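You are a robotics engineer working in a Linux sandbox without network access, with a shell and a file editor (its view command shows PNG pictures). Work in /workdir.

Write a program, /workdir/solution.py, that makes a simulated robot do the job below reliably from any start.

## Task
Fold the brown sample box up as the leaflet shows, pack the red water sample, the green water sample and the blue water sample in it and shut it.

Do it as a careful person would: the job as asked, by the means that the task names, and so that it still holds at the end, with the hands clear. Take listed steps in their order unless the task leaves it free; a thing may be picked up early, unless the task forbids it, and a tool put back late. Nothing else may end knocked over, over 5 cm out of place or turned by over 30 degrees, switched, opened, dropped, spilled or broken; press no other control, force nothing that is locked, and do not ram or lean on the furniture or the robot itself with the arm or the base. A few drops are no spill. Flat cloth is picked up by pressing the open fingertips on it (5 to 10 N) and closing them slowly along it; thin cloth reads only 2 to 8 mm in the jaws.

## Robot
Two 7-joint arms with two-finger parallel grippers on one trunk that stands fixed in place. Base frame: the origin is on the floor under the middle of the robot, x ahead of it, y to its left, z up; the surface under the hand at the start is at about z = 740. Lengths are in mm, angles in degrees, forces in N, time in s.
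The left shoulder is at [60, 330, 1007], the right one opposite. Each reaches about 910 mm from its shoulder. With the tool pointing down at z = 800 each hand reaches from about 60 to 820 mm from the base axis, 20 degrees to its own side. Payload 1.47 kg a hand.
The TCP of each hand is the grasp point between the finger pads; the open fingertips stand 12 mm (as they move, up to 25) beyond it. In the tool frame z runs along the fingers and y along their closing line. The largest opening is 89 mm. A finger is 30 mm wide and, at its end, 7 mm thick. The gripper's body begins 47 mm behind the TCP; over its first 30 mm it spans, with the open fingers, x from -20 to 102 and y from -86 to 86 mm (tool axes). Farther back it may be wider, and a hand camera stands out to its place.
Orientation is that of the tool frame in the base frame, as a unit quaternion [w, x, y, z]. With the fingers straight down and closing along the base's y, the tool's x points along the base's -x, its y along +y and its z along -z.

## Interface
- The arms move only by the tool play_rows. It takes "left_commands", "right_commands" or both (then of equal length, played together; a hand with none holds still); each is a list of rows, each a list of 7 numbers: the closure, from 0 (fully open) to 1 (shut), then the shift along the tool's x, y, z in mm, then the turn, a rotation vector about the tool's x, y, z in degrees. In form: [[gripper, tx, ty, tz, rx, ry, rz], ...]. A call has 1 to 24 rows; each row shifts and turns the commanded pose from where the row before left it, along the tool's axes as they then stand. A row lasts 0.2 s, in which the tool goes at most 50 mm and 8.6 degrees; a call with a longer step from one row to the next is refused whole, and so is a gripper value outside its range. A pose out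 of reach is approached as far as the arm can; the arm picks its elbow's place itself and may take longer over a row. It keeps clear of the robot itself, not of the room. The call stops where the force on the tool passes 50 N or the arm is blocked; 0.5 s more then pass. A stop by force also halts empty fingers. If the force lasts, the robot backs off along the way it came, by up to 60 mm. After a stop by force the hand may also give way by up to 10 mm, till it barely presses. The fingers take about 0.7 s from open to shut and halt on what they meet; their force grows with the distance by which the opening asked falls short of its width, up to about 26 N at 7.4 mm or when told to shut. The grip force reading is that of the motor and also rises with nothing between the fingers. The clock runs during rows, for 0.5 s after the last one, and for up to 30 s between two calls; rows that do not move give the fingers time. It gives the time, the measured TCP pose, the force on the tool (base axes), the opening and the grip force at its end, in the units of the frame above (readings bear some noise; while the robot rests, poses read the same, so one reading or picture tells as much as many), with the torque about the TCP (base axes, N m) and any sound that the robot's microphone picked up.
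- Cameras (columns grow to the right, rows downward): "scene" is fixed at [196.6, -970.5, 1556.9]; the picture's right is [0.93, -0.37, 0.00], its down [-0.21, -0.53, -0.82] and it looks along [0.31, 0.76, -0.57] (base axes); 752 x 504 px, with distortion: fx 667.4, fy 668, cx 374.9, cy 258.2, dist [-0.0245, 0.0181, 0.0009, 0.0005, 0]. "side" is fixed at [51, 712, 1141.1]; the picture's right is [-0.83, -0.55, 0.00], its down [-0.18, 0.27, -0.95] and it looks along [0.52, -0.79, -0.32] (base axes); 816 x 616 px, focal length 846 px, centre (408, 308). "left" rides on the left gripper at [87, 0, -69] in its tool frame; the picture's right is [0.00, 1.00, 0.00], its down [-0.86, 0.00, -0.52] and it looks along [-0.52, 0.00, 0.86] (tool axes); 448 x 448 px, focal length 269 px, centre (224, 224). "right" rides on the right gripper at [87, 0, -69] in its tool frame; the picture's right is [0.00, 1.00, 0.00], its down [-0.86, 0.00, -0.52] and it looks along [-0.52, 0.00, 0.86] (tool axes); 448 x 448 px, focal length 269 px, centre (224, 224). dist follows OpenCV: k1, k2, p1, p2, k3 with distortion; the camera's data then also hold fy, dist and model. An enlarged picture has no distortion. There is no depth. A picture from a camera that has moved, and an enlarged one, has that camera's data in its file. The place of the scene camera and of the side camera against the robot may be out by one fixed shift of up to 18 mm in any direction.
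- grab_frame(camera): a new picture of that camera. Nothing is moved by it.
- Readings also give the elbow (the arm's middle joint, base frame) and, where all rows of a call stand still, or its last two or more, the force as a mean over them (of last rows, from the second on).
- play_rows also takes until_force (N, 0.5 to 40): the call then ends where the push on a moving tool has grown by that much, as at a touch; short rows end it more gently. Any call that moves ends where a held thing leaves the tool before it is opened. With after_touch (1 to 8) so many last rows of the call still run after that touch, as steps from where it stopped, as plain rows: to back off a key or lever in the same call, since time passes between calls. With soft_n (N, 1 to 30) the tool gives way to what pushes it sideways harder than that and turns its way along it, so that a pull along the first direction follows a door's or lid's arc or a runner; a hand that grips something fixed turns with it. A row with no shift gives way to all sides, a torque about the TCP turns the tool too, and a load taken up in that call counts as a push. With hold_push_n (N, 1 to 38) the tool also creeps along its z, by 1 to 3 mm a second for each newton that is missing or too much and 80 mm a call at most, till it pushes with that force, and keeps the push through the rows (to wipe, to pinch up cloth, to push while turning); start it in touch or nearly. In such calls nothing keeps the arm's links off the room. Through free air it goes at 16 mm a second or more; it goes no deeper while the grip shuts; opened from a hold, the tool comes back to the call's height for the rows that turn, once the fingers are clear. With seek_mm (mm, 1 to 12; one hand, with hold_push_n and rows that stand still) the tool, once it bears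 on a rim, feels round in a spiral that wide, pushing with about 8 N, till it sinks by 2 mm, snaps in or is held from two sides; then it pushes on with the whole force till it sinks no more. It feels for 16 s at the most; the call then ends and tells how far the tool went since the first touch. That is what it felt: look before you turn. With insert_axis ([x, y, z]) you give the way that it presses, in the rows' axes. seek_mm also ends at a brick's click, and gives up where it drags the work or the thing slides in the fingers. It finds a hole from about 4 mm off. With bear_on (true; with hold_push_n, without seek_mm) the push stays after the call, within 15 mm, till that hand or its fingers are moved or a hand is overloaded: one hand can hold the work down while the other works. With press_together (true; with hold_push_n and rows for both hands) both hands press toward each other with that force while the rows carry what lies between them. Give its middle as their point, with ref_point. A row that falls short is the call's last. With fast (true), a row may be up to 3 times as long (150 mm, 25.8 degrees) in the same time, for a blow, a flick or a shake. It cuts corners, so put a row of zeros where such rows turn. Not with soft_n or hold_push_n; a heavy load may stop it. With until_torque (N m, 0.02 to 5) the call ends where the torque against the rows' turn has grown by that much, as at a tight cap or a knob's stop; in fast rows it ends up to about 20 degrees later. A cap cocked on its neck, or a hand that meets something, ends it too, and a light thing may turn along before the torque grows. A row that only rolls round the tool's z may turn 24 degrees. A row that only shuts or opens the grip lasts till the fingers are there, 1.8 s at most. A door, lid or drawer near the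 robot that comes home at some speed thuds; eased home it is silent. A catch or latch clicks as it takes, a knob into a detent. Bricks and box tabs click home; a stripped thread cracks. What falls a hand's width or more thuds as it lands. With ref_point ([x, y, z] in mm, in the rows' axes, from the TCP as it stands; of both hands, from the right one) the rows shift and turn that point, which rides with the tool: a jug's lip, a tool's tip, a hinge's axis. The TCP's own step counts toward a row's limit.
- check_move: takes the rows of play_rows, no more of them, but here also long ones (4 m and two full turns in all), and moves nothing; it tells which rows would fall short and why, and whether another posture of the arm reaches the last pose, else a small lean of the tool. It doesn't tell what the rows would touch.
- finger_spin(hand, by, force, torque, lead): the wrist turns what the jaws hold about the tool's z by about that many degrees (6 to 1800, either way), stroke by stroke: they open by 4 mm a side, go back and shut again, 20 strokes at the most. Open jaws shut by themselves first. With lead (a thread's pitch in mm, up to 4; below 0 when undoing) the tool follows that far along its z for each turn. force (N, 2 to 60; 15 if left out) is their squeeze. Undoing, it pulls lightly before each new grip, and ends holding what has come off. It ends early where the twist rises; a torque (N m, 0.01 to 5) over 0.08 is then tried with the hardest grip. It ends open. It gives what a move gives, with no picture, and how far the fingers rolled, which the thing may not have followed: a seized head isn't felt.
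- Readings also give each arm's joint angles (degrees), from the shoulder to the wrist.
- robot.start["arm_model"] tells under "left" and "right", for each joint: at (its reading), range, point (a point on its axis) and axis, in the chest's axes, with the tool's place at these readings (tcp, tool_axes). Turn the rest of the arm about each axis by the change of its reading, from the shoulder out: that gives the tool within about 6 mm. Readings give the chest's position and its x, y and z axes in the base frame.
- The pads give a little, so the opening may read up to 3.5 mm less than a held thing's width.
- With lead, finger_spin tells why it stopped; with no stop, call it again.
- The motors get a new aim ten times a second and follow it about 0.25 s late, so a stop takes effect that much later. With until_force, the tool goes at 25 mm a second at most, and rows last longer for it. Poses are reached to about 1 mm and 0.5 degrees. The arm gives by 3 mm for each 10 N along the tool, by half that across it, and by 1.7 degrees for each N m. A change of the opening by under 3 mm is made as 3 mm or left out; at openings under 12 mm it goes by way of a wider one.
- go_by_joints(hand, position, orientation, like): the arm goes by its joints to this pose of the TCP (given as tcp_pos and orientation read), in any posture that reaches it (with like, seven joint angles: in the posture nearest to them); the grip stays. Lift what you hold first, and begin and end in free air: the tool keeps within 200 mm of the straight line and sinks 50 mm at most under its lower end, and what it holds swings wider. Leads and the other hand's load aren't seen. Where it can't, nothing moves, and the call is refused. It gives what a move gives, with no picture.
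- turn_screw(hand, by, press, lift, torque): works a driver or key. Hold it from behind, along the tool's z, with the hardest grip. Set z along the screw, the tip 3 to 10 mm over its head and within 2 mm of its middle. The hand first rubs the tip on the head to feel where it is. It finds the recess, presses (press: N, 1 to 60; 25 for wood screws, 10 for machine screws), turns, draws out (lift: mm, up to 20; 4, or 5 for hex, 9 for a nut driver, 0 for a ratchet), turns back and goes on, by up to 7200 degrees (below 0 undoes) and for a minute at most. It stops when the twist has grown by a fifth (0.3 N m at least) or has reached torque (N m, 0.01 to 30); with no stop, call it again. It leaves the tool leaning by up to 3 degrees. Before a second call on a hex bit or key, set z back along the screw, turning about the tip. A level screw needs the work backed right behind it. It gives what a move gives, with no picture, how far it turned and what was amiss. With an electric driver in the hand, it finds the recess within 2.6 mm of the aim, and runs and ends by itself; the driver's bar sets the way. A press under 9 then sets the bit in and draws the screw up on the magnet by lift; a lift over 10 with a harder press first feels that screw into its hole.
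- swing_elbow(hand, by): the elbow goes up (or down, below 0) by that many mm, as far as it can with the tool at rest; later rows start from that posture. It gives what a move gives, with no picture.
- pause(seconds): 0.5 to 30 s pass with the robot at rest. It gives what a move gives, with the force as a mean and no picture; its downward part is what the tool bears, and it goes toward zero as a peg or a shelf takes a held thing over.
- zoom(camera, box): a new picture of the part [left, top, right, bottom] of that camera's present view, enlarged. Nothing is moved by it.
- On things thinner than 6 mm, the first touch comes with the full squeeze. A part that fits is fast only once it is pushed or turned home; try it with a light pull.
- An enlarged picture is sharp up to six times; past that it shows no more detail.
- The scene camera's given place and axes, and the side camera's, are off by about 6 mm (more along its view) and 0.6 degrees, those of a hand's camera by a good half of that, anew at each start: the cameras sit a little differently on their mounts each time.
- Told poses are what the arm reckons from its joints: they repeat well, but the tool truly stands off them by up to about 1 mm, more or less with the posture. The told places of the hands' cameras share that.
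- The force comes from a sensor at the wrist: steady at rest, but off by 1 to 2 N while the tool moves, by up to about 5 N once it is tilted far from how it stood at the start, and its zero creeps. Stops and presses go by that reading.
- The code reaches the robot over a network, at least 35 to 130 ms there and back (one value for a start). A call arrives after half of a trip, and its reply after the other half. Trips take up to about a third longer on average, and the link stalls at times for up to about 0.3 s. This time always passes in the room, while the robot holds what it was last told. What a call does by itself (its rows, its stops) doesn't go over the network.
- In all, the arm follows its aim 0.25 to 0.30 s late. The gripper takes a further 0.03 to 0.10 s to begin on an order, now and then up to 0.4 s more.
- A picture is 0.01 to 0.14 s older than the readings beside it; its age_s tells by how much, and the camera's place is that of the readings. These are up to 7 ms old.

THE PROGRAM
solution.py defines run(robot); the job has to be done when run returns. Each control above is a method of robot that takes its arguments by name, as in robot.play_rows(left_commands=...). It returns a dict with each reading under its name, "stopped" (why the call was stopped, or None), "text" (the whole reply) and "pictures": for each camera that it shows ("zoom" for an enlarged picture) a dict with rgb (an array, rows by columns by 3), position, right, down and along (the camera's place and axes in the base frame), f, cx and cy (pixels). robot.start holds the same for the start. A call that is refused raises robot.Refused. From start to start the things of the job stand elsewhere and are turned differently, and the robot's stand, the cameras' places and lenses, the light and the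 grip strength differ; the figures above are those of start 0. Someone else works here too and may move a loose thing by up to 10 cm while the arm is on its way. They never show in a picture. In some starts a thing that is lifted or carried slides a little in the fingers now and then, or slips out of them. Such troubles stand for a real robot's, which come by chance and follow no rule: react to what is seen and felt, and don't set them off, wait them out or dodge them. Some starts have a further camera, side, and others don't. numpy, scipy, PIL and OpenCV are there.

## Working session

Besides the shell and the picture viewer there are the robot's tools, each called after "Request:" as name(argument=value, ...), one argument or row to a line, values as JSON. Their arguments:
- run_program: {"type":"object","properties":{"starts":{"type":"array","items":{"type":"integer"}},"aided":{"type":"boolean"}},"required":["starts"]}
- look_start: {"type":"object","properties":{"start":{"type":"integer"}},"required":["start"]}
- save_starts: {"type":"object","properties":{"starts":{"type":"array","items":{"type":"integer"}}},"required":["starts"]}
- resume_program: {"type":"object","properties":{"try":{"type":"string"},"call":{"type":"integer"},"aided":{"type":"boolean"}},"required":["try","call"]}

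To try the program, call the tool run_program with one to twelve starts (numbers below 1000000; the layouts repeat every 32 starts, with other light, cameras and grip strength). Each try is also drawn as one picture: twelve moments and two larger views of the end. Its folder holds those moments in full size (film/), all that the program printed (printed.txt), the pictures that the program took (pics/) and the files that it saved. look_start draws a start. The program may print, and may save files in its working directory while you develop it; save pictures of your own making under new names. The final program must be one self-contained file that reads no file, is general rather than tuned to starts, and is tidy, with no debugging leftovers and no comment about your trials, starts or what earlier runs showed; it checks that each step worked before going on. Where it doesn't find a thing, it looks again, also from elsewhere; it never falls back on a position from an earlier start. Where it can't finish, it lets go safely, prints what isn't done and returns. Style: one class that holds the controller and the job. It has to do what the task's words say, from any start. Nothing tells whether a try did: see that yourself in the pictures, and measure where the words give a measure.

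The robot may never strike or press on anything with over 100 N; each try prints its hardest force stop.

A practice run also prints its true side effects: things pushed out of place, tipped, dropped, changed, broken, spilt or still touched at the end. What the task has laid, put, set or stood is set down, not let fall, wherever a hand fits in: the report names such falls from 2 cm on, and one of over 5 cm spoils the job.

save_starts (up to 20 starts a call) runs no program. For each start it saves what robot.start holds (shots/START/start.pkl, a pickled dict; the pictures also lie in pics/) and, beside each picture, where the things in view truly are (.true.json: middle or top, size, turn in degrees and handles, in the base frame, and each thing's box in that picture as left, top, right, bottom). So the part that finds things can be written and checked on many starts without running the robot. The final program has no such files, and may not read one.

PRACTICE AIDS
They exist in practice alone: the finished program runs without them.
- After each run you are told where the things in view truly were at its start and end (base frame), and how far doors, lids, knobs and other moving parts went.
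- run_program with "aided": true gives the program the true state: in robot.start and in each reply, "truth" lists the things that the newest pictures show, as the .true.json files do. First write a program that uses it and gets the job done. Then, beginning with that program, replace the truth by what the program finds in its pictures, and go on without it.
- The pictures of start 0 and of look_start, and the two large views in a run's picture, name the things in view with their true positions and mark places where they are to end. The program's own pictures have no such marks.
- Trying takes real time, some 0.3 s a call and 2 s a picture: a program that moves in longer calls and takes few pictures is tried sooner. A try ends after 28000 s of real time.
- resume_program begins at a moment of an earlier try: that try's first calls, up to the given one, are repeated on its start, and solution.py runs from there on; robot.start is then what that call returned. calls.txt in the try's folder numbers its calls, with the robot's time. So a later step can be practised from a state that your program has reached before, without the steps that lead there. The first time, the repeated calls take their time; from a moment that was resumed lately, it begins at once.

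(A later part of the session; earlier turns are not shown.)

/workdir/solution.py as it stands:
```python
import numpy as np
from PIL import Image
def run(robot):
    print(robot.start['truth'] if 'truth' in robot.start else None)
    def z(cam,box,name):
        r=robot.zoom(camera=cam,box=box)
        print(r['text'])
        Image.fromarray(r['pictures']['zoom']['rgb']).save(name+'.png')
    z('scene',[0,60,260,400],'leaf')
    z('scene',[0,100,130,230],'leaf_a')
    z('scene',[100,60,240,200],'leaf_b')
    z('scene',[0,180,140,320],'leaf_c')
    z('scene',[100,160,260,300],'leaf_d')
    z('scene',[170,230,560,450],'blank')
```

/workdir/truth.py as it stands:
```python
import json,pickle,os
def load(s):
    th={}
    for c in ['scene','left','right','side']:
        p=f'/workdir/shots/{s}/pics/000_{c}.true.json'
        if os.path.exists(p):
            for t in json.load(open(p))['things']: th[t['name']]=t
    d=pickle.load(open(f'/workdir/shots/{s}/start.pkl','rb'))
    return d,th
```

View /tmp/m.png

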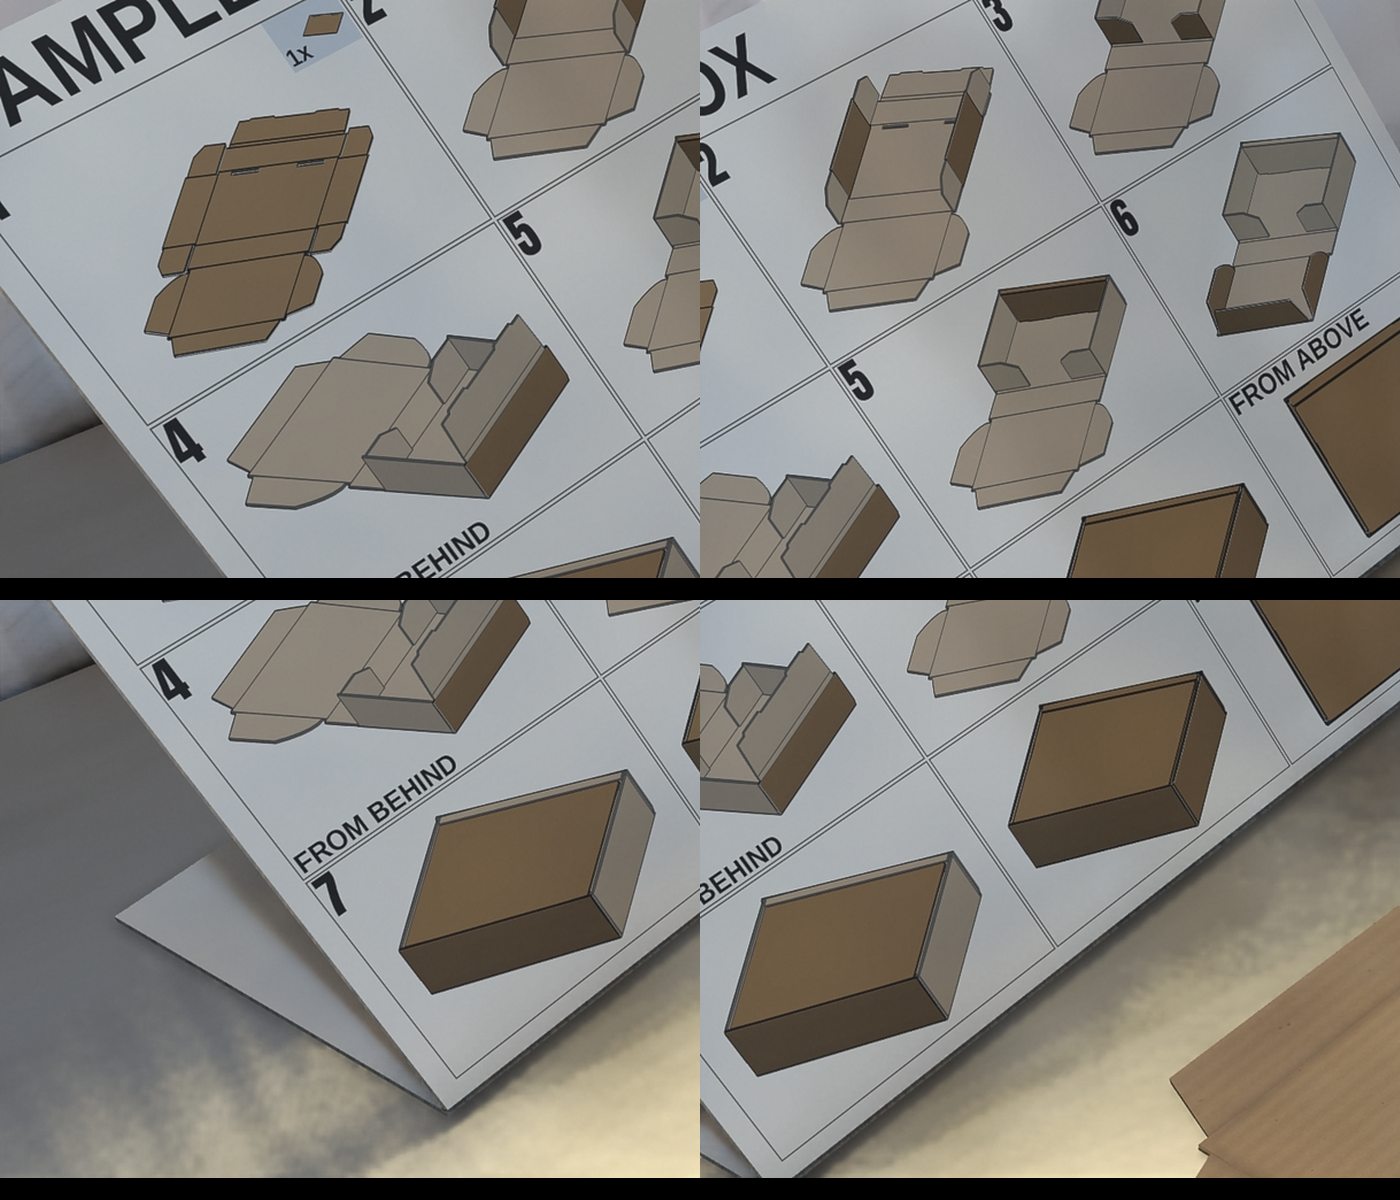

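View /workdir/runs/003_start6/blank.png

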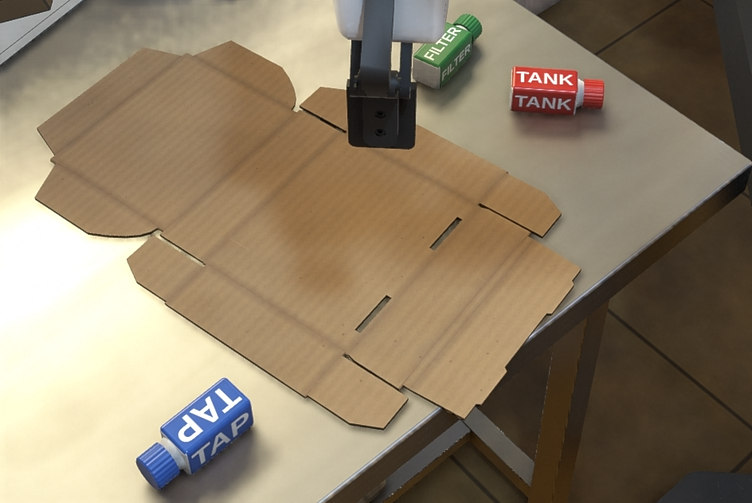

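View /workdir/runs/003_start6/film.png

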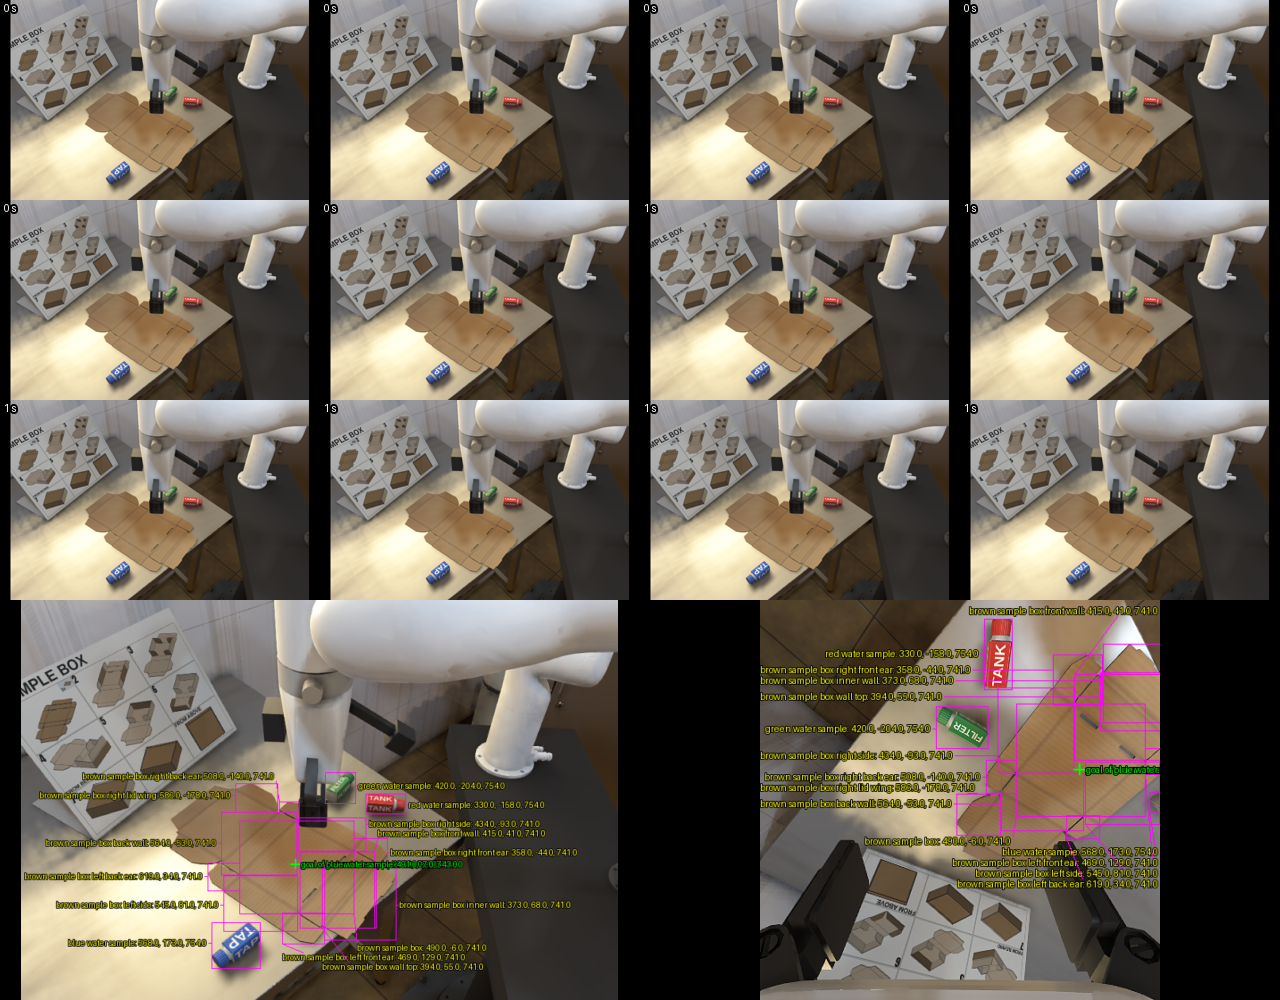

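```bash
cd /workdir; mkdir -p dev; cat > dev/base.py <<'E'
import numpy as np, cv2, json, pickle
from scipy.spatial.transform import Rotation as Rot, Slerp
from PIL import Image
np.set_printoptions(precision=1,suppress=True,linewidth=200)
A=np.array
def unit(v):
    v=A(v,float); return v/np.linalg.norm(v)
def rz(a): return Rot.from_euler('z',a,degrees=True).as_matrix()
def rv(axis,a): return Rot.from_rotvec(unit(axis)*a,degrees=True).as_matrix()
def q2m(q): return Rot.from_quat([q[1],q[2],q[3],q[0]]).as_matrix()
def m2q(R):
    q=Rot.from_matrix(R).as_quat(); return [float(q[3]),float(q[0]),float(q[1]),float(q[2])]
def frame(z,x):
    z=unit(z); x=A(x,float); x=unit(x-z*(x@z)); return np.c_[x,np.cross(z,x),z]
HANDS=('left','right')
class Dev:
    def __init__(s,robot):
        s.r=robot; s.last=robot.start; s.n=0
        s.cmd={}; s.g={}; s.th={}
        for h in HANDS:
            s.cmd[h]=s.pose(h); s.g[h]=float(np.clip(1-s.last[h+'_grip_width']/88.7,0,1))
            if s.g[h]>0.97: s.g[h]=1.0
            if s.g[h]<0.02: s.g[h]=0.0
        s.note(robot.start)
    def note(s,r):
        t=r.get('truth')
        if t:
            if isinstance(t,dict): t=t.get('things',[])
            for x in t: s.th[x['name'].replace('brown sample box','').strip() or 'box']=x
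            s.fresh=[x['name'].replace('brown sample box','').strip() or 'box' for x in t]
    def pose(s,h): return A(s.last[h+'_tcp_pos'],float), q2m(s.last[h+'_orientation'])
    def force(s,h): return A(s.last[h+'_ft_force'],float)
    def took(s,r):
        if 'left_tcp_pos' in r: s.last=r
        s.note(r); return r
    def play(s,paths,**kw):
        """paths: hand -> list of (p,R,g)"""
        n=max(len(v) for v in paths.values())
        for i0 in range(0,n,24):
            args={}
            for h,path in paths.items():
                path=list(path)+[path[-1]]*(n-len(path))
                p,R=s.cmd[h]; rows=[]
                for (p2,R2,g) in path[i0:i0+24]:
                    rows.append([float(g)]+[float(x) for x in R.T@(p2-p)]+[float(x) for x in Rot.from_matrix(R.T@R2).as_rotvec(degrees=True)])
                    p,R=p2,R2; s.g[h]=g
                s.cmd[h]=(p,R); args[h+'_commands']=rows
            r=s.took(s.r.play_rows(**args,**kw))
            if r['stopped']:
                print('STOPPED',r['stopped'])
                for h in paths: s.cmd[h]=s.pose(h)
                return r
        return r
    def seg(s,a,b,g,step=45,turn=8,nmin=1):
        (p,R),(p2,R2)=a,b
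        w=Rot.from_matrix(R.T@R2).as_rotvec(degrees=True)
        n=max(nmin,int(np.ceil(np.linalg.norm(p2-p)/step)),int(np.ceil(np.linalg.norm(w)/turn)))
        return [(p+(p2-p)*k/n,R@Rot.from_rotvec(w*k/n,degrees=True).as_matrix(),g) for k in range(1,n+1)]
    def path(s,h,wps,g=None,step=45,turn=8):
        g=s.g[h] if g is None else g
        a=s.cmd[h]; out=[]
        for w in wps:
            b=(A(w[0],float),a[1] if w[1] is None else w[1])
            if len(w)>2: g=w[2]
            out+=s.seg(a,b,g,step,turn); a=b
        return out
    def go(s,h,p,R=None,g=None,step=45,turn=8,**kw):
        return s.play({h:s.path(h,[(p,R)],g,step,turn)},**kw)
    def grip(s,h,g):
        return s.play({h:[(*s.cmd[h],g)]})
    def pic(s,cam,name=None):
        r=s.r.grab_frame(camera=cam); s.note(r); return r['pictures'][cam]
    def zoom(s,cam,box):
        r=s.r.zoom(camera=cam,box=[int(x) for x in box]); s.note(r); return r['pictures']['zoom']
    def zoomat(s,cam,P,size):
        c=s.r.start['pictures'][cam] if cam in s.r.start.get('pictures',{}) else s.cams[cam]
        d=A(P,float)-A(c['position']); z=d@A(c['along'])
        u=c['cx']+c['f']*(d@A(c['right']))/z; v=c['cy']+c['f']*(d@A(c['down']))/z
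        H,W=c['rgb'].shape[:2]; w=size*c['f']/z/2; hh=w*H/W
        return s.zoom(cam,[max(0,u-w),max(0,v-hh),min(W,u+w),min(H,v+hh)])
    def st(s,tag=''):
        o=f"{tag} t={s.last['time_s']}"
        for h in HANDS:
            o+=f" | {h[0]} p={s.pose(h)[0]} e={s.pose(h)[0]-s.cmd[h][0]} F={s.force(h)} w={s.last[h+'_grip_width']}"
        print(o)
    def ang(s,tag=''):
        print(tag,'box',s.th['box']['centre'],s.th['box']['yaw'],s.th['box'].get('tilt'),{k.replace('left ','L').replace('right ','R'):s.th[k]['now'] for k in sorted(s.fresh) if 'now' in s.th[k] and abs(s.th[k]['now'])>0.5})
E
cat > dev/e1.py <<'E'
def run(robot):
    d=Dev(robot)
    b=d.th['box']; c=A(b['centre']); B=rz(b['yaw'])
    R=frame(rv([0,1,0],31.1)@A([0,0,-1.]),[-1,0,0])
    print(R)
    r=d.go('right',[350,-330,1050]); print(r['text']); print(r.keys(), r['pictures'].keys())
    for y in (-60,60,180):
        cam=c+B@A([0,y,260.])
        r=d.go('left',cam-R@A([87,0,-69.]),R); d.st()
        p=d.pic('left'); print({k:v for k,v in p.items() if k!='rgb'})
        d.zoom('left',[74,74,374,374])
    r=d.grip('left',1); print(r['text'])
    d.pic('left'); d.pic('side')
    d.zoomat('side',d.pose('left')[0],300)
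    d.ang()
E
cat > mk.sh <<'E'
#!/bin/bash
cat dev/base.py "$@" > solution.py
E
chmod +x mk.sh; ./mk.sh dev/e1.py
```

```text
(no output)
```

Request:
run_program(
  starts=[3],
  aided=true,
)

```text
start 3: the program ran to its end; ended at 7 s after 14 calls; force stops 0; side effects: none; picture: runs/004_start3/film.png
truly, at the start (base frame, mm): brown sample box middle [411.0, -29.0, 741.0], turned -90.0 degrees; red water sample middle [525.0, -215.0, 754.0], turned 37.0 degrees; brown sample box inside top [412.0, -29.0, 743.0], turned -90.0 degrees; green water sample middle [722.0, -172.0, 754.0], turned 161.0 degrees; blue water sample middle [650.0, 210.0, 754.0], turned 4.0 degrees; brown sample box right side middle [411.0, -132.0, 741.0], turned to 0.0 degrees (shut 90.0, open 0.0); brown sample box right back ear middle [498.0, -132.0, 741.0], turned to 0.0 degrees (shut 90.0, open 0.0); brown sample box right front ear middle [320.0, -132.0, 741.0], turned to -0.0 degrees (shut 90.0, open 0.0); brown sample box left side middle [411.0, 74.0, 741.0], turned to 0.0 degrees (shut 90.0, open 0.0); brown sample box left front ear middle [320.0, 74.0, 741.0], turned to -0.0 degrees (shut 90.0, open 0.0); brown sample box right lid wing middle [585.0, -122.0, 741.0], turned to 0.0 degrees (shut 90.0, open 0.0); brown sample box left back ear middle [498.0, 74.0, 741.0], turned to 0.0 degrees (shut 90.0, open 0.0); brown sample box front wall middle [322.0, -29.0, 741.0], turned to -0.0 degrees (shut 90.0, open 0.0); brown sample box back wall middle [499.0, -29.0, 741.0], turned to -0.0 degrees (shut 90.0, open 0.0); brown sample box wall top middle [298.0, -29.0, 741.0], turned to -0.0 degrees (shut 90.0, open 0.0); brown sample box inner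 wall middle [273.0, -29.0, 741.0], turned to -0.0 degrees (shut 90.0, open 0.0)
truly, at the end (base frame, mm): brown sample box middle [411.0, -29.0, 741.0], turned -90.0 degrees; red water sample middle [525.0, -215.0, 754.0], turned 37.0 degrees; brown sample box inside top [412.0, -29.0, 743.0], turned -90.0 degrees; green water sample middle [722.0, -172.0, 754.0], turned 161.0 degrees; blue water sample middle [650.0, 210.0, 754.0], turned 4.0 degrees; brown sample box back wall middle [499.0, -29.0, 741.0], turned to -0.0 degrees (shut 90.0, open 0.0); brown sample box lid middle [582.0, -29.0, 741.0], turned to -0.0 degrees (shut 90.0, open 0.0); brown sample box left lid wing middle [585.0, 64.0, 741.0], turned to 0.0 degrees (shut 90.0, open 0.0); brown sample box right lid wing middle [585.0, -122.0, 741.0], turned to 0.0 degrees (shut 90.0, open 0.0); brown sample box left back ear middle [498.0, 74.0, 741.0], turned to 0.0 degrees (shut 90.0, open 0.0); brown sample box right back ear middle [498.0, -132.0, 741.0], turned to 0.0 degrees (shut 90.0, open 0.0); brown sample box lid flap middle [660.0, -29.0, 741.0], turned to 0.0 degrees (shut 90.0, open 0.0); brown sample box left side middle [411.0, 74.0, 741.0], turned to 0.0 degrees (shut 90.0, open 0.0); brown sample box right side middle [411.0, -132.0, 741.0], turned to 0.0 degrees (shut 90.0, open 0.0); brown sample box front wall middle [322.0, -29.0, 741.0], turned to -0.0 degrees (shut 90.0, open 0.0); brown sample box wall top middle [298.0, -29.0, 741.0], turned to -0.0 degrees (shut 90.0, open 0.0)
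truly, parts that move: brown sample box right side turns from 90 (shut) to 0 (open) degrees: 0 at the start, 0 to 0 on the way, 0 at the end; brown sample box right back ear turns from 90 (shut) to 0 (open) degrees: 0 at the start, 0 to 0 on the way, 0 at the end; brown sample box right front ear turns from 90 (shut) to 0 (open) degrees: -0 at the start, -0 to -0 on the way, -0 at the end; brown sample box left side turns from 90 (shut) to 0 (open) degrees: 0 at the start, 0 to 0 on the way, 0 at the end; brown sample box left front ear turns from 90 (shut) to 0 (open) degrees: -0 at the start, -0 to -0 on the way, -0 at the end; brown sample box right lid wing turns from 90 (shut) to 0 (open) degrees: 0 at the start, 0 to 0 on the way, 0 at the end; brown sample box left back ear turns from 90 (shut) to 0 (open) degrees: 0 at the start, 0 to 0 on the way, 0 at the end; brown sample box front wall turns from 90 (shut) to 0 (open) degrees: -0 at the start, -0 to -0 on the way, -0 at the end
.2, 0.0, 1007.0]
chest axes: [[1.0, -0.0001, 0.0], [0.0001, 1.0, 0.0], [0.0, 0.0, 1.0]]
dict_keys(['stopped', 'text', 'time_s', 'left_tcp_pos', 'left_orientation', 'left_ft_force', 'left_wrist_torque', 'left_grip_width', 'left_gripper_force', 'left_joint angles', 'left_elbow', 'right_tcp_pos', 'right_orientation', 'right_ft_force', 'right_wrist_torque', 'right_grip_width', 'right_gripper_force', 'right_joint angles', 'right_elbow', "right joints allow a turn about the tool's z of", 'chest position', 'chest axes', 'truth', 'pictures']) dict_keys([])
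 t=3.0 | l p=[390.6 -29.  896.9] e=[ 0.7  0.  -0.1] F=[ 1.5 -0.5  0.2] w=88.9 | r p=[ 349.7 -330.  1050.4] e=[-0.3  0.   0.4] F=[0.1 0.  0.2] w=88.9
{'position': array([ 351.7,  -29.7, 1001. ]), 'right': array([-0.,  1., -0.]), 'down': array([ 1.,  0., -0.]), 'along': array([-0., -0., -1.]), 'f': 268.8, 'cx': 224.0, 'cy': 224.0, 'age_s': 0.039}
 t=4.3 | l p=[509.9 -29.8 897.2] e=[ 0.  -0.8  0.2] F=[ 1.1 -0.3  0.1] w=88.9 | r p=[ 349.7 -330.  1050.3] e=[-0.3  0.   0.3] F=[-0.1 -0.1  0.2] w=88.9
{'position': array([ 470.9,  -29.4, 1000.9]), 'right': array([ 0.,  1., -0.]), 'down': array([ 1., -0.,  0.]), 'along': array([ 0., -0., -1.]), 'f': 268.8, 'cx': 224.0, 'cy': 224.0, 'age_s': 0.028}
 t=5.5 | l p=[536.6 -28.8 896.4] e=[-93.3   0.2  -0.6] F=[ 1.  -0.1 -0.6] w=88.9 | r p=[ 349.8 -330.  1050.3] e=[-0.2  0.   0.3] F=[ 0.1 -0.1  0. ] w=88.9
{'position': array([ 497.7,  -28.5, 1000.5]), 'right': array([ 0.,  1., -0.]), 'down': array([ 1., -0.,  0.]), 'along': array([ 0., -0., -1.]), 'f': 268.8, 'cx': 224.0, 'cy': 224.0, 'age_s': 0.021}
time_s: 7.0
left_tcp_pos: [536.6, -28.7, 897.2]
left_orientation: [-0.269, 0.0, 0.963, -0.001]
left_ft_force: [0.8, 0.2, -0.3]
left_mean force: [0.84, -0.05, -0.24]
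left_wrist_torque: [-0.03, 0.13, 0.01]
left_grip_width: 0.0
left_gripper_force: 22.5
left_joint angles: [32.7, 67.0, -12.5, 24.9, 27.0, 116.0, -149.2]
left_elbow: [310.2, 183.0, 1074.1]
right_tcp_pos: [349.8, -330.0, 1050.4]
right_orientation: [0.001, 0.0, 1.0, -0.001]
right_ft_force: [0.2, 0.0, 0.1]
right_mean force: [0.07, -0.14, 0.0]
right_wrist_torque: [0.0, 0.02, 0.0]
right_grip_width: 88.9
right_gripper_force: 0.2
right_joint angles: [64.3, -56.0, -39.5, 133.5, -32.1, 94.6, -143.3]
right_elbow: [-5.1, -543.2, 1204.1]
left joints allow a turn about the tool's z of: [30.0, -330.0]
chest position: [-0.2, 0.0, 1007.0]
chest axes: [[1.0, 0.0, 0.0], [0.0, 1.0, 0.0], [0.0, 0.0, 1.0]]
 box [411.0, -29.0, 741.0] -90.0 0 {}
```

```bash
cd /workdir; ls runs/004_start3/pics; cat runs/004_start3/calls.txt; cat > dev/mont.py <<'E'
import sys
from PIL import Image, ImageDraw
import os
def mont(files,out='/tmp/m.png',cols=3,w=660):
    ims=[Image.open(f).convert('RGB') for f in files]
    ims=[im.resize((w,int(im.height*w/im.width)),Image.LANCZOS) for im in ims]
    rows=[ims[i:i+cols] for i in range(0,len(ims),cols)]
    H=sum(max(i.height for i in r) for r in rows)
    W=Image.new('RGB',(w*min(cols,len(ims)),H)); y=0;k=0
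    for r in rows:
        for j,im in enumerate(r):
            W.paste(im,(j*w,y)); ImageDraw.Draw(W).text((j*w+4,y+4),os.path.basename(files[k]),fill=(255,255,0)); k+=1
        y+=max(i.height for i in r)
    W.save(out)
if __name__=='__main__':
    mont(sys.argv[3:],cols=int(sys.argv[1]),w=int(sys.argv[2]))
E
python3 dev/mont.py 3 600 $(ls runs/004_start3/pics/*.png | grep -v 000_)
```

```text
000_left.json
000_left.png
000_right.json
000_right.png
000_scene.json
000_scene.png
000_side.json
000_side.png
003_left.json
003_left.png
004_zoom.json
004_zoom.png
006_left.json
006_left.png
007_zoom.json
007_zoom.png
010_left.json
010_left.png
011_zoom.json
011_zoom.png
013_left.json
013_left.png
014_side.json
014_side.png
015_zoom.json
015_zoom.png
1 1.4 s play_rows
2 3.0 s play_rows
3 3.0 s grab_frame
4 3.1 s zoom
5 4.3 s play_rows
6 4.3 s grab_frame
7 4.4 s zoom
8 5.5 s play_rows
9 5.6 s grab_frame
10 5.6 s zoom
11 7.0 s play_rows
12 7.1 s grab_frame
13 7.1 s grab_frame
14 7.2 s zoom
```

View /tmp/m.png

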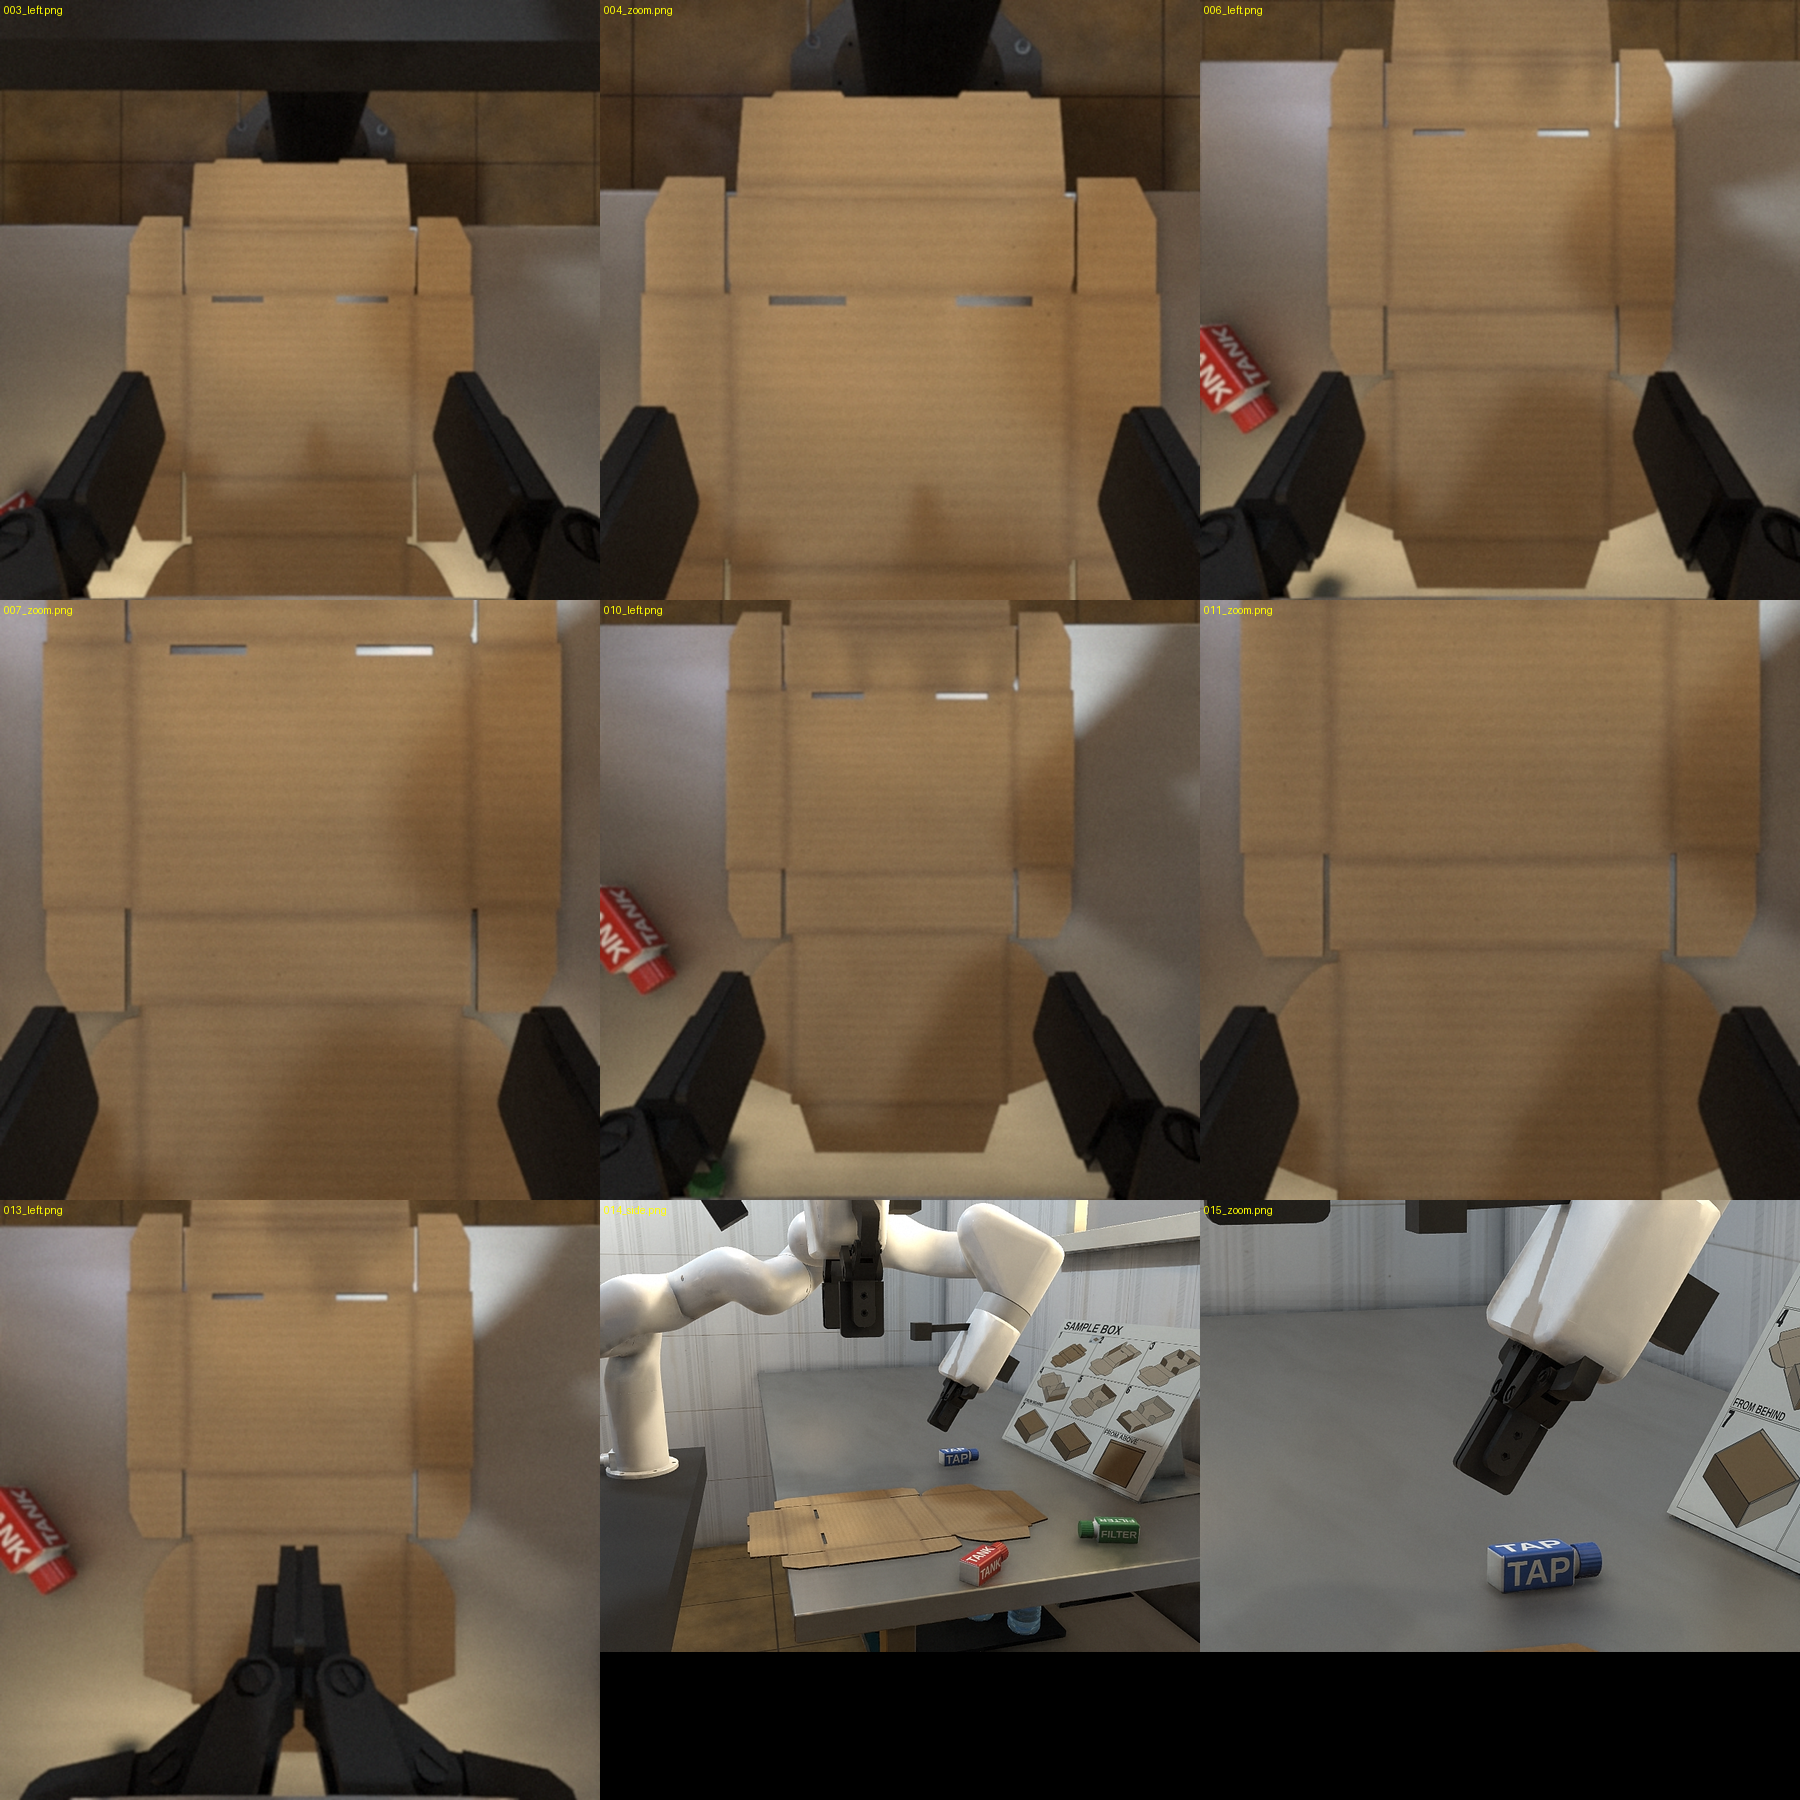

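```bash
cd /workdir; cat > dev/vis.py <<'E'
import numpy as np, cv2, json
from PIL import Image
A=np.array
def loadpic(p):
    p=p.replace('.png','')
    c=json.load(open(p+'.json')); c['rgb']=A(Image.open(p+'.png').convert('RGB')); return c
def project(c,P):
    d=A(P,float)-A(c['position']); z=d@A(c['along']); x=d@A(c['right'])/z; y=d@A(c['down'])/z
    if 'dist' in c and c['dist'] is not None:
        k1,k2,p1,p2,k3=c['dist']; r=x*x+y*y; k=1+k1*r+k2*r*r+k3*r**3
        x,y=x*k+2*p1*x*y+p2*(r+2*x*x),y*k+p1*(r+2*y*y)+2*p2*x*y
    u=c['cx']+c['f']*x; v=c['cy']+c.get('fy',c['f'])*y
    return np.stack([np.where(z>1,u,-1e4),np.where(z>1,v,-1e4)],-1)
def rect(c,org,yaw,xr,yr,res,z):
    xs=np.arange(xr[0],xr[1],res); ys=np.arange(yr[1],yr[0],-res)
    X,Y=np.meshgrid(xs,ys); a=np.radians(yaw)
    P=np.stack([org[0]+X*np.cos(a)-Y*np.sin(a),org[1]+X*np.sin(a)+Y*np.cos(a),X*0+z],-1)
    uv=project(c,P).astype(np.float32)-0.5
    return cv2.remap(c['rgb'],uv[...,0],uv[...,1],cv2.INTER_CUBIC)
E
cat > /tmp/a.py <<'E'
import sys; sys.path+=['/workdir/dev','/workdir']
from vis import *
out=[]
for f in ['003_left','013_left']:
    c=loadpic('runs/004_start3/pics/'+f)
    im=rect(c,[410.7,-29],-90,(-140,140),(-180,290),0.3,743).copy()
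    for x in range(-140,141,10):
        cv2.line(im,(int((x+140)/.3),0),(int((x+140)/.3),2000),(0,255,255) if x%50==0 else (90,90,90),1)
    for y in range(-180,291,10):
        cv2.line(im,(0,int((290-y)/.3)),(2000,int((290-y)/.3)),(0,255,255) if y%50==0 else (90,90,90),1)
        if y%50==0: cv2.putText(im,str(y),(0,int((290-y)/.3)),0,0.6,(255,255,255))
    out.append(im)
Image.fromarray(np.hstack(out)).save('/tmp/m.png')
from truth import load
ims=[]
for s in range(32):
    d,th=load(s)
    im=rect(d['pictures']['scene'],[0,0],-90,(-450,550),(100,1100),3,741).copy()
    cv2.putText(im,str(s),(0,20),0,0.7,(255,255,0),2)
    ims.append(im)
Image.fromarray(np.vstack([np.hstack((ims+[ims[0]*0]*4)[i:i+6]) for i in range(0,36,6)])).save('/tmp/m2.png')
E
python3 /tmp/a.py
```

```text
(no output)
```

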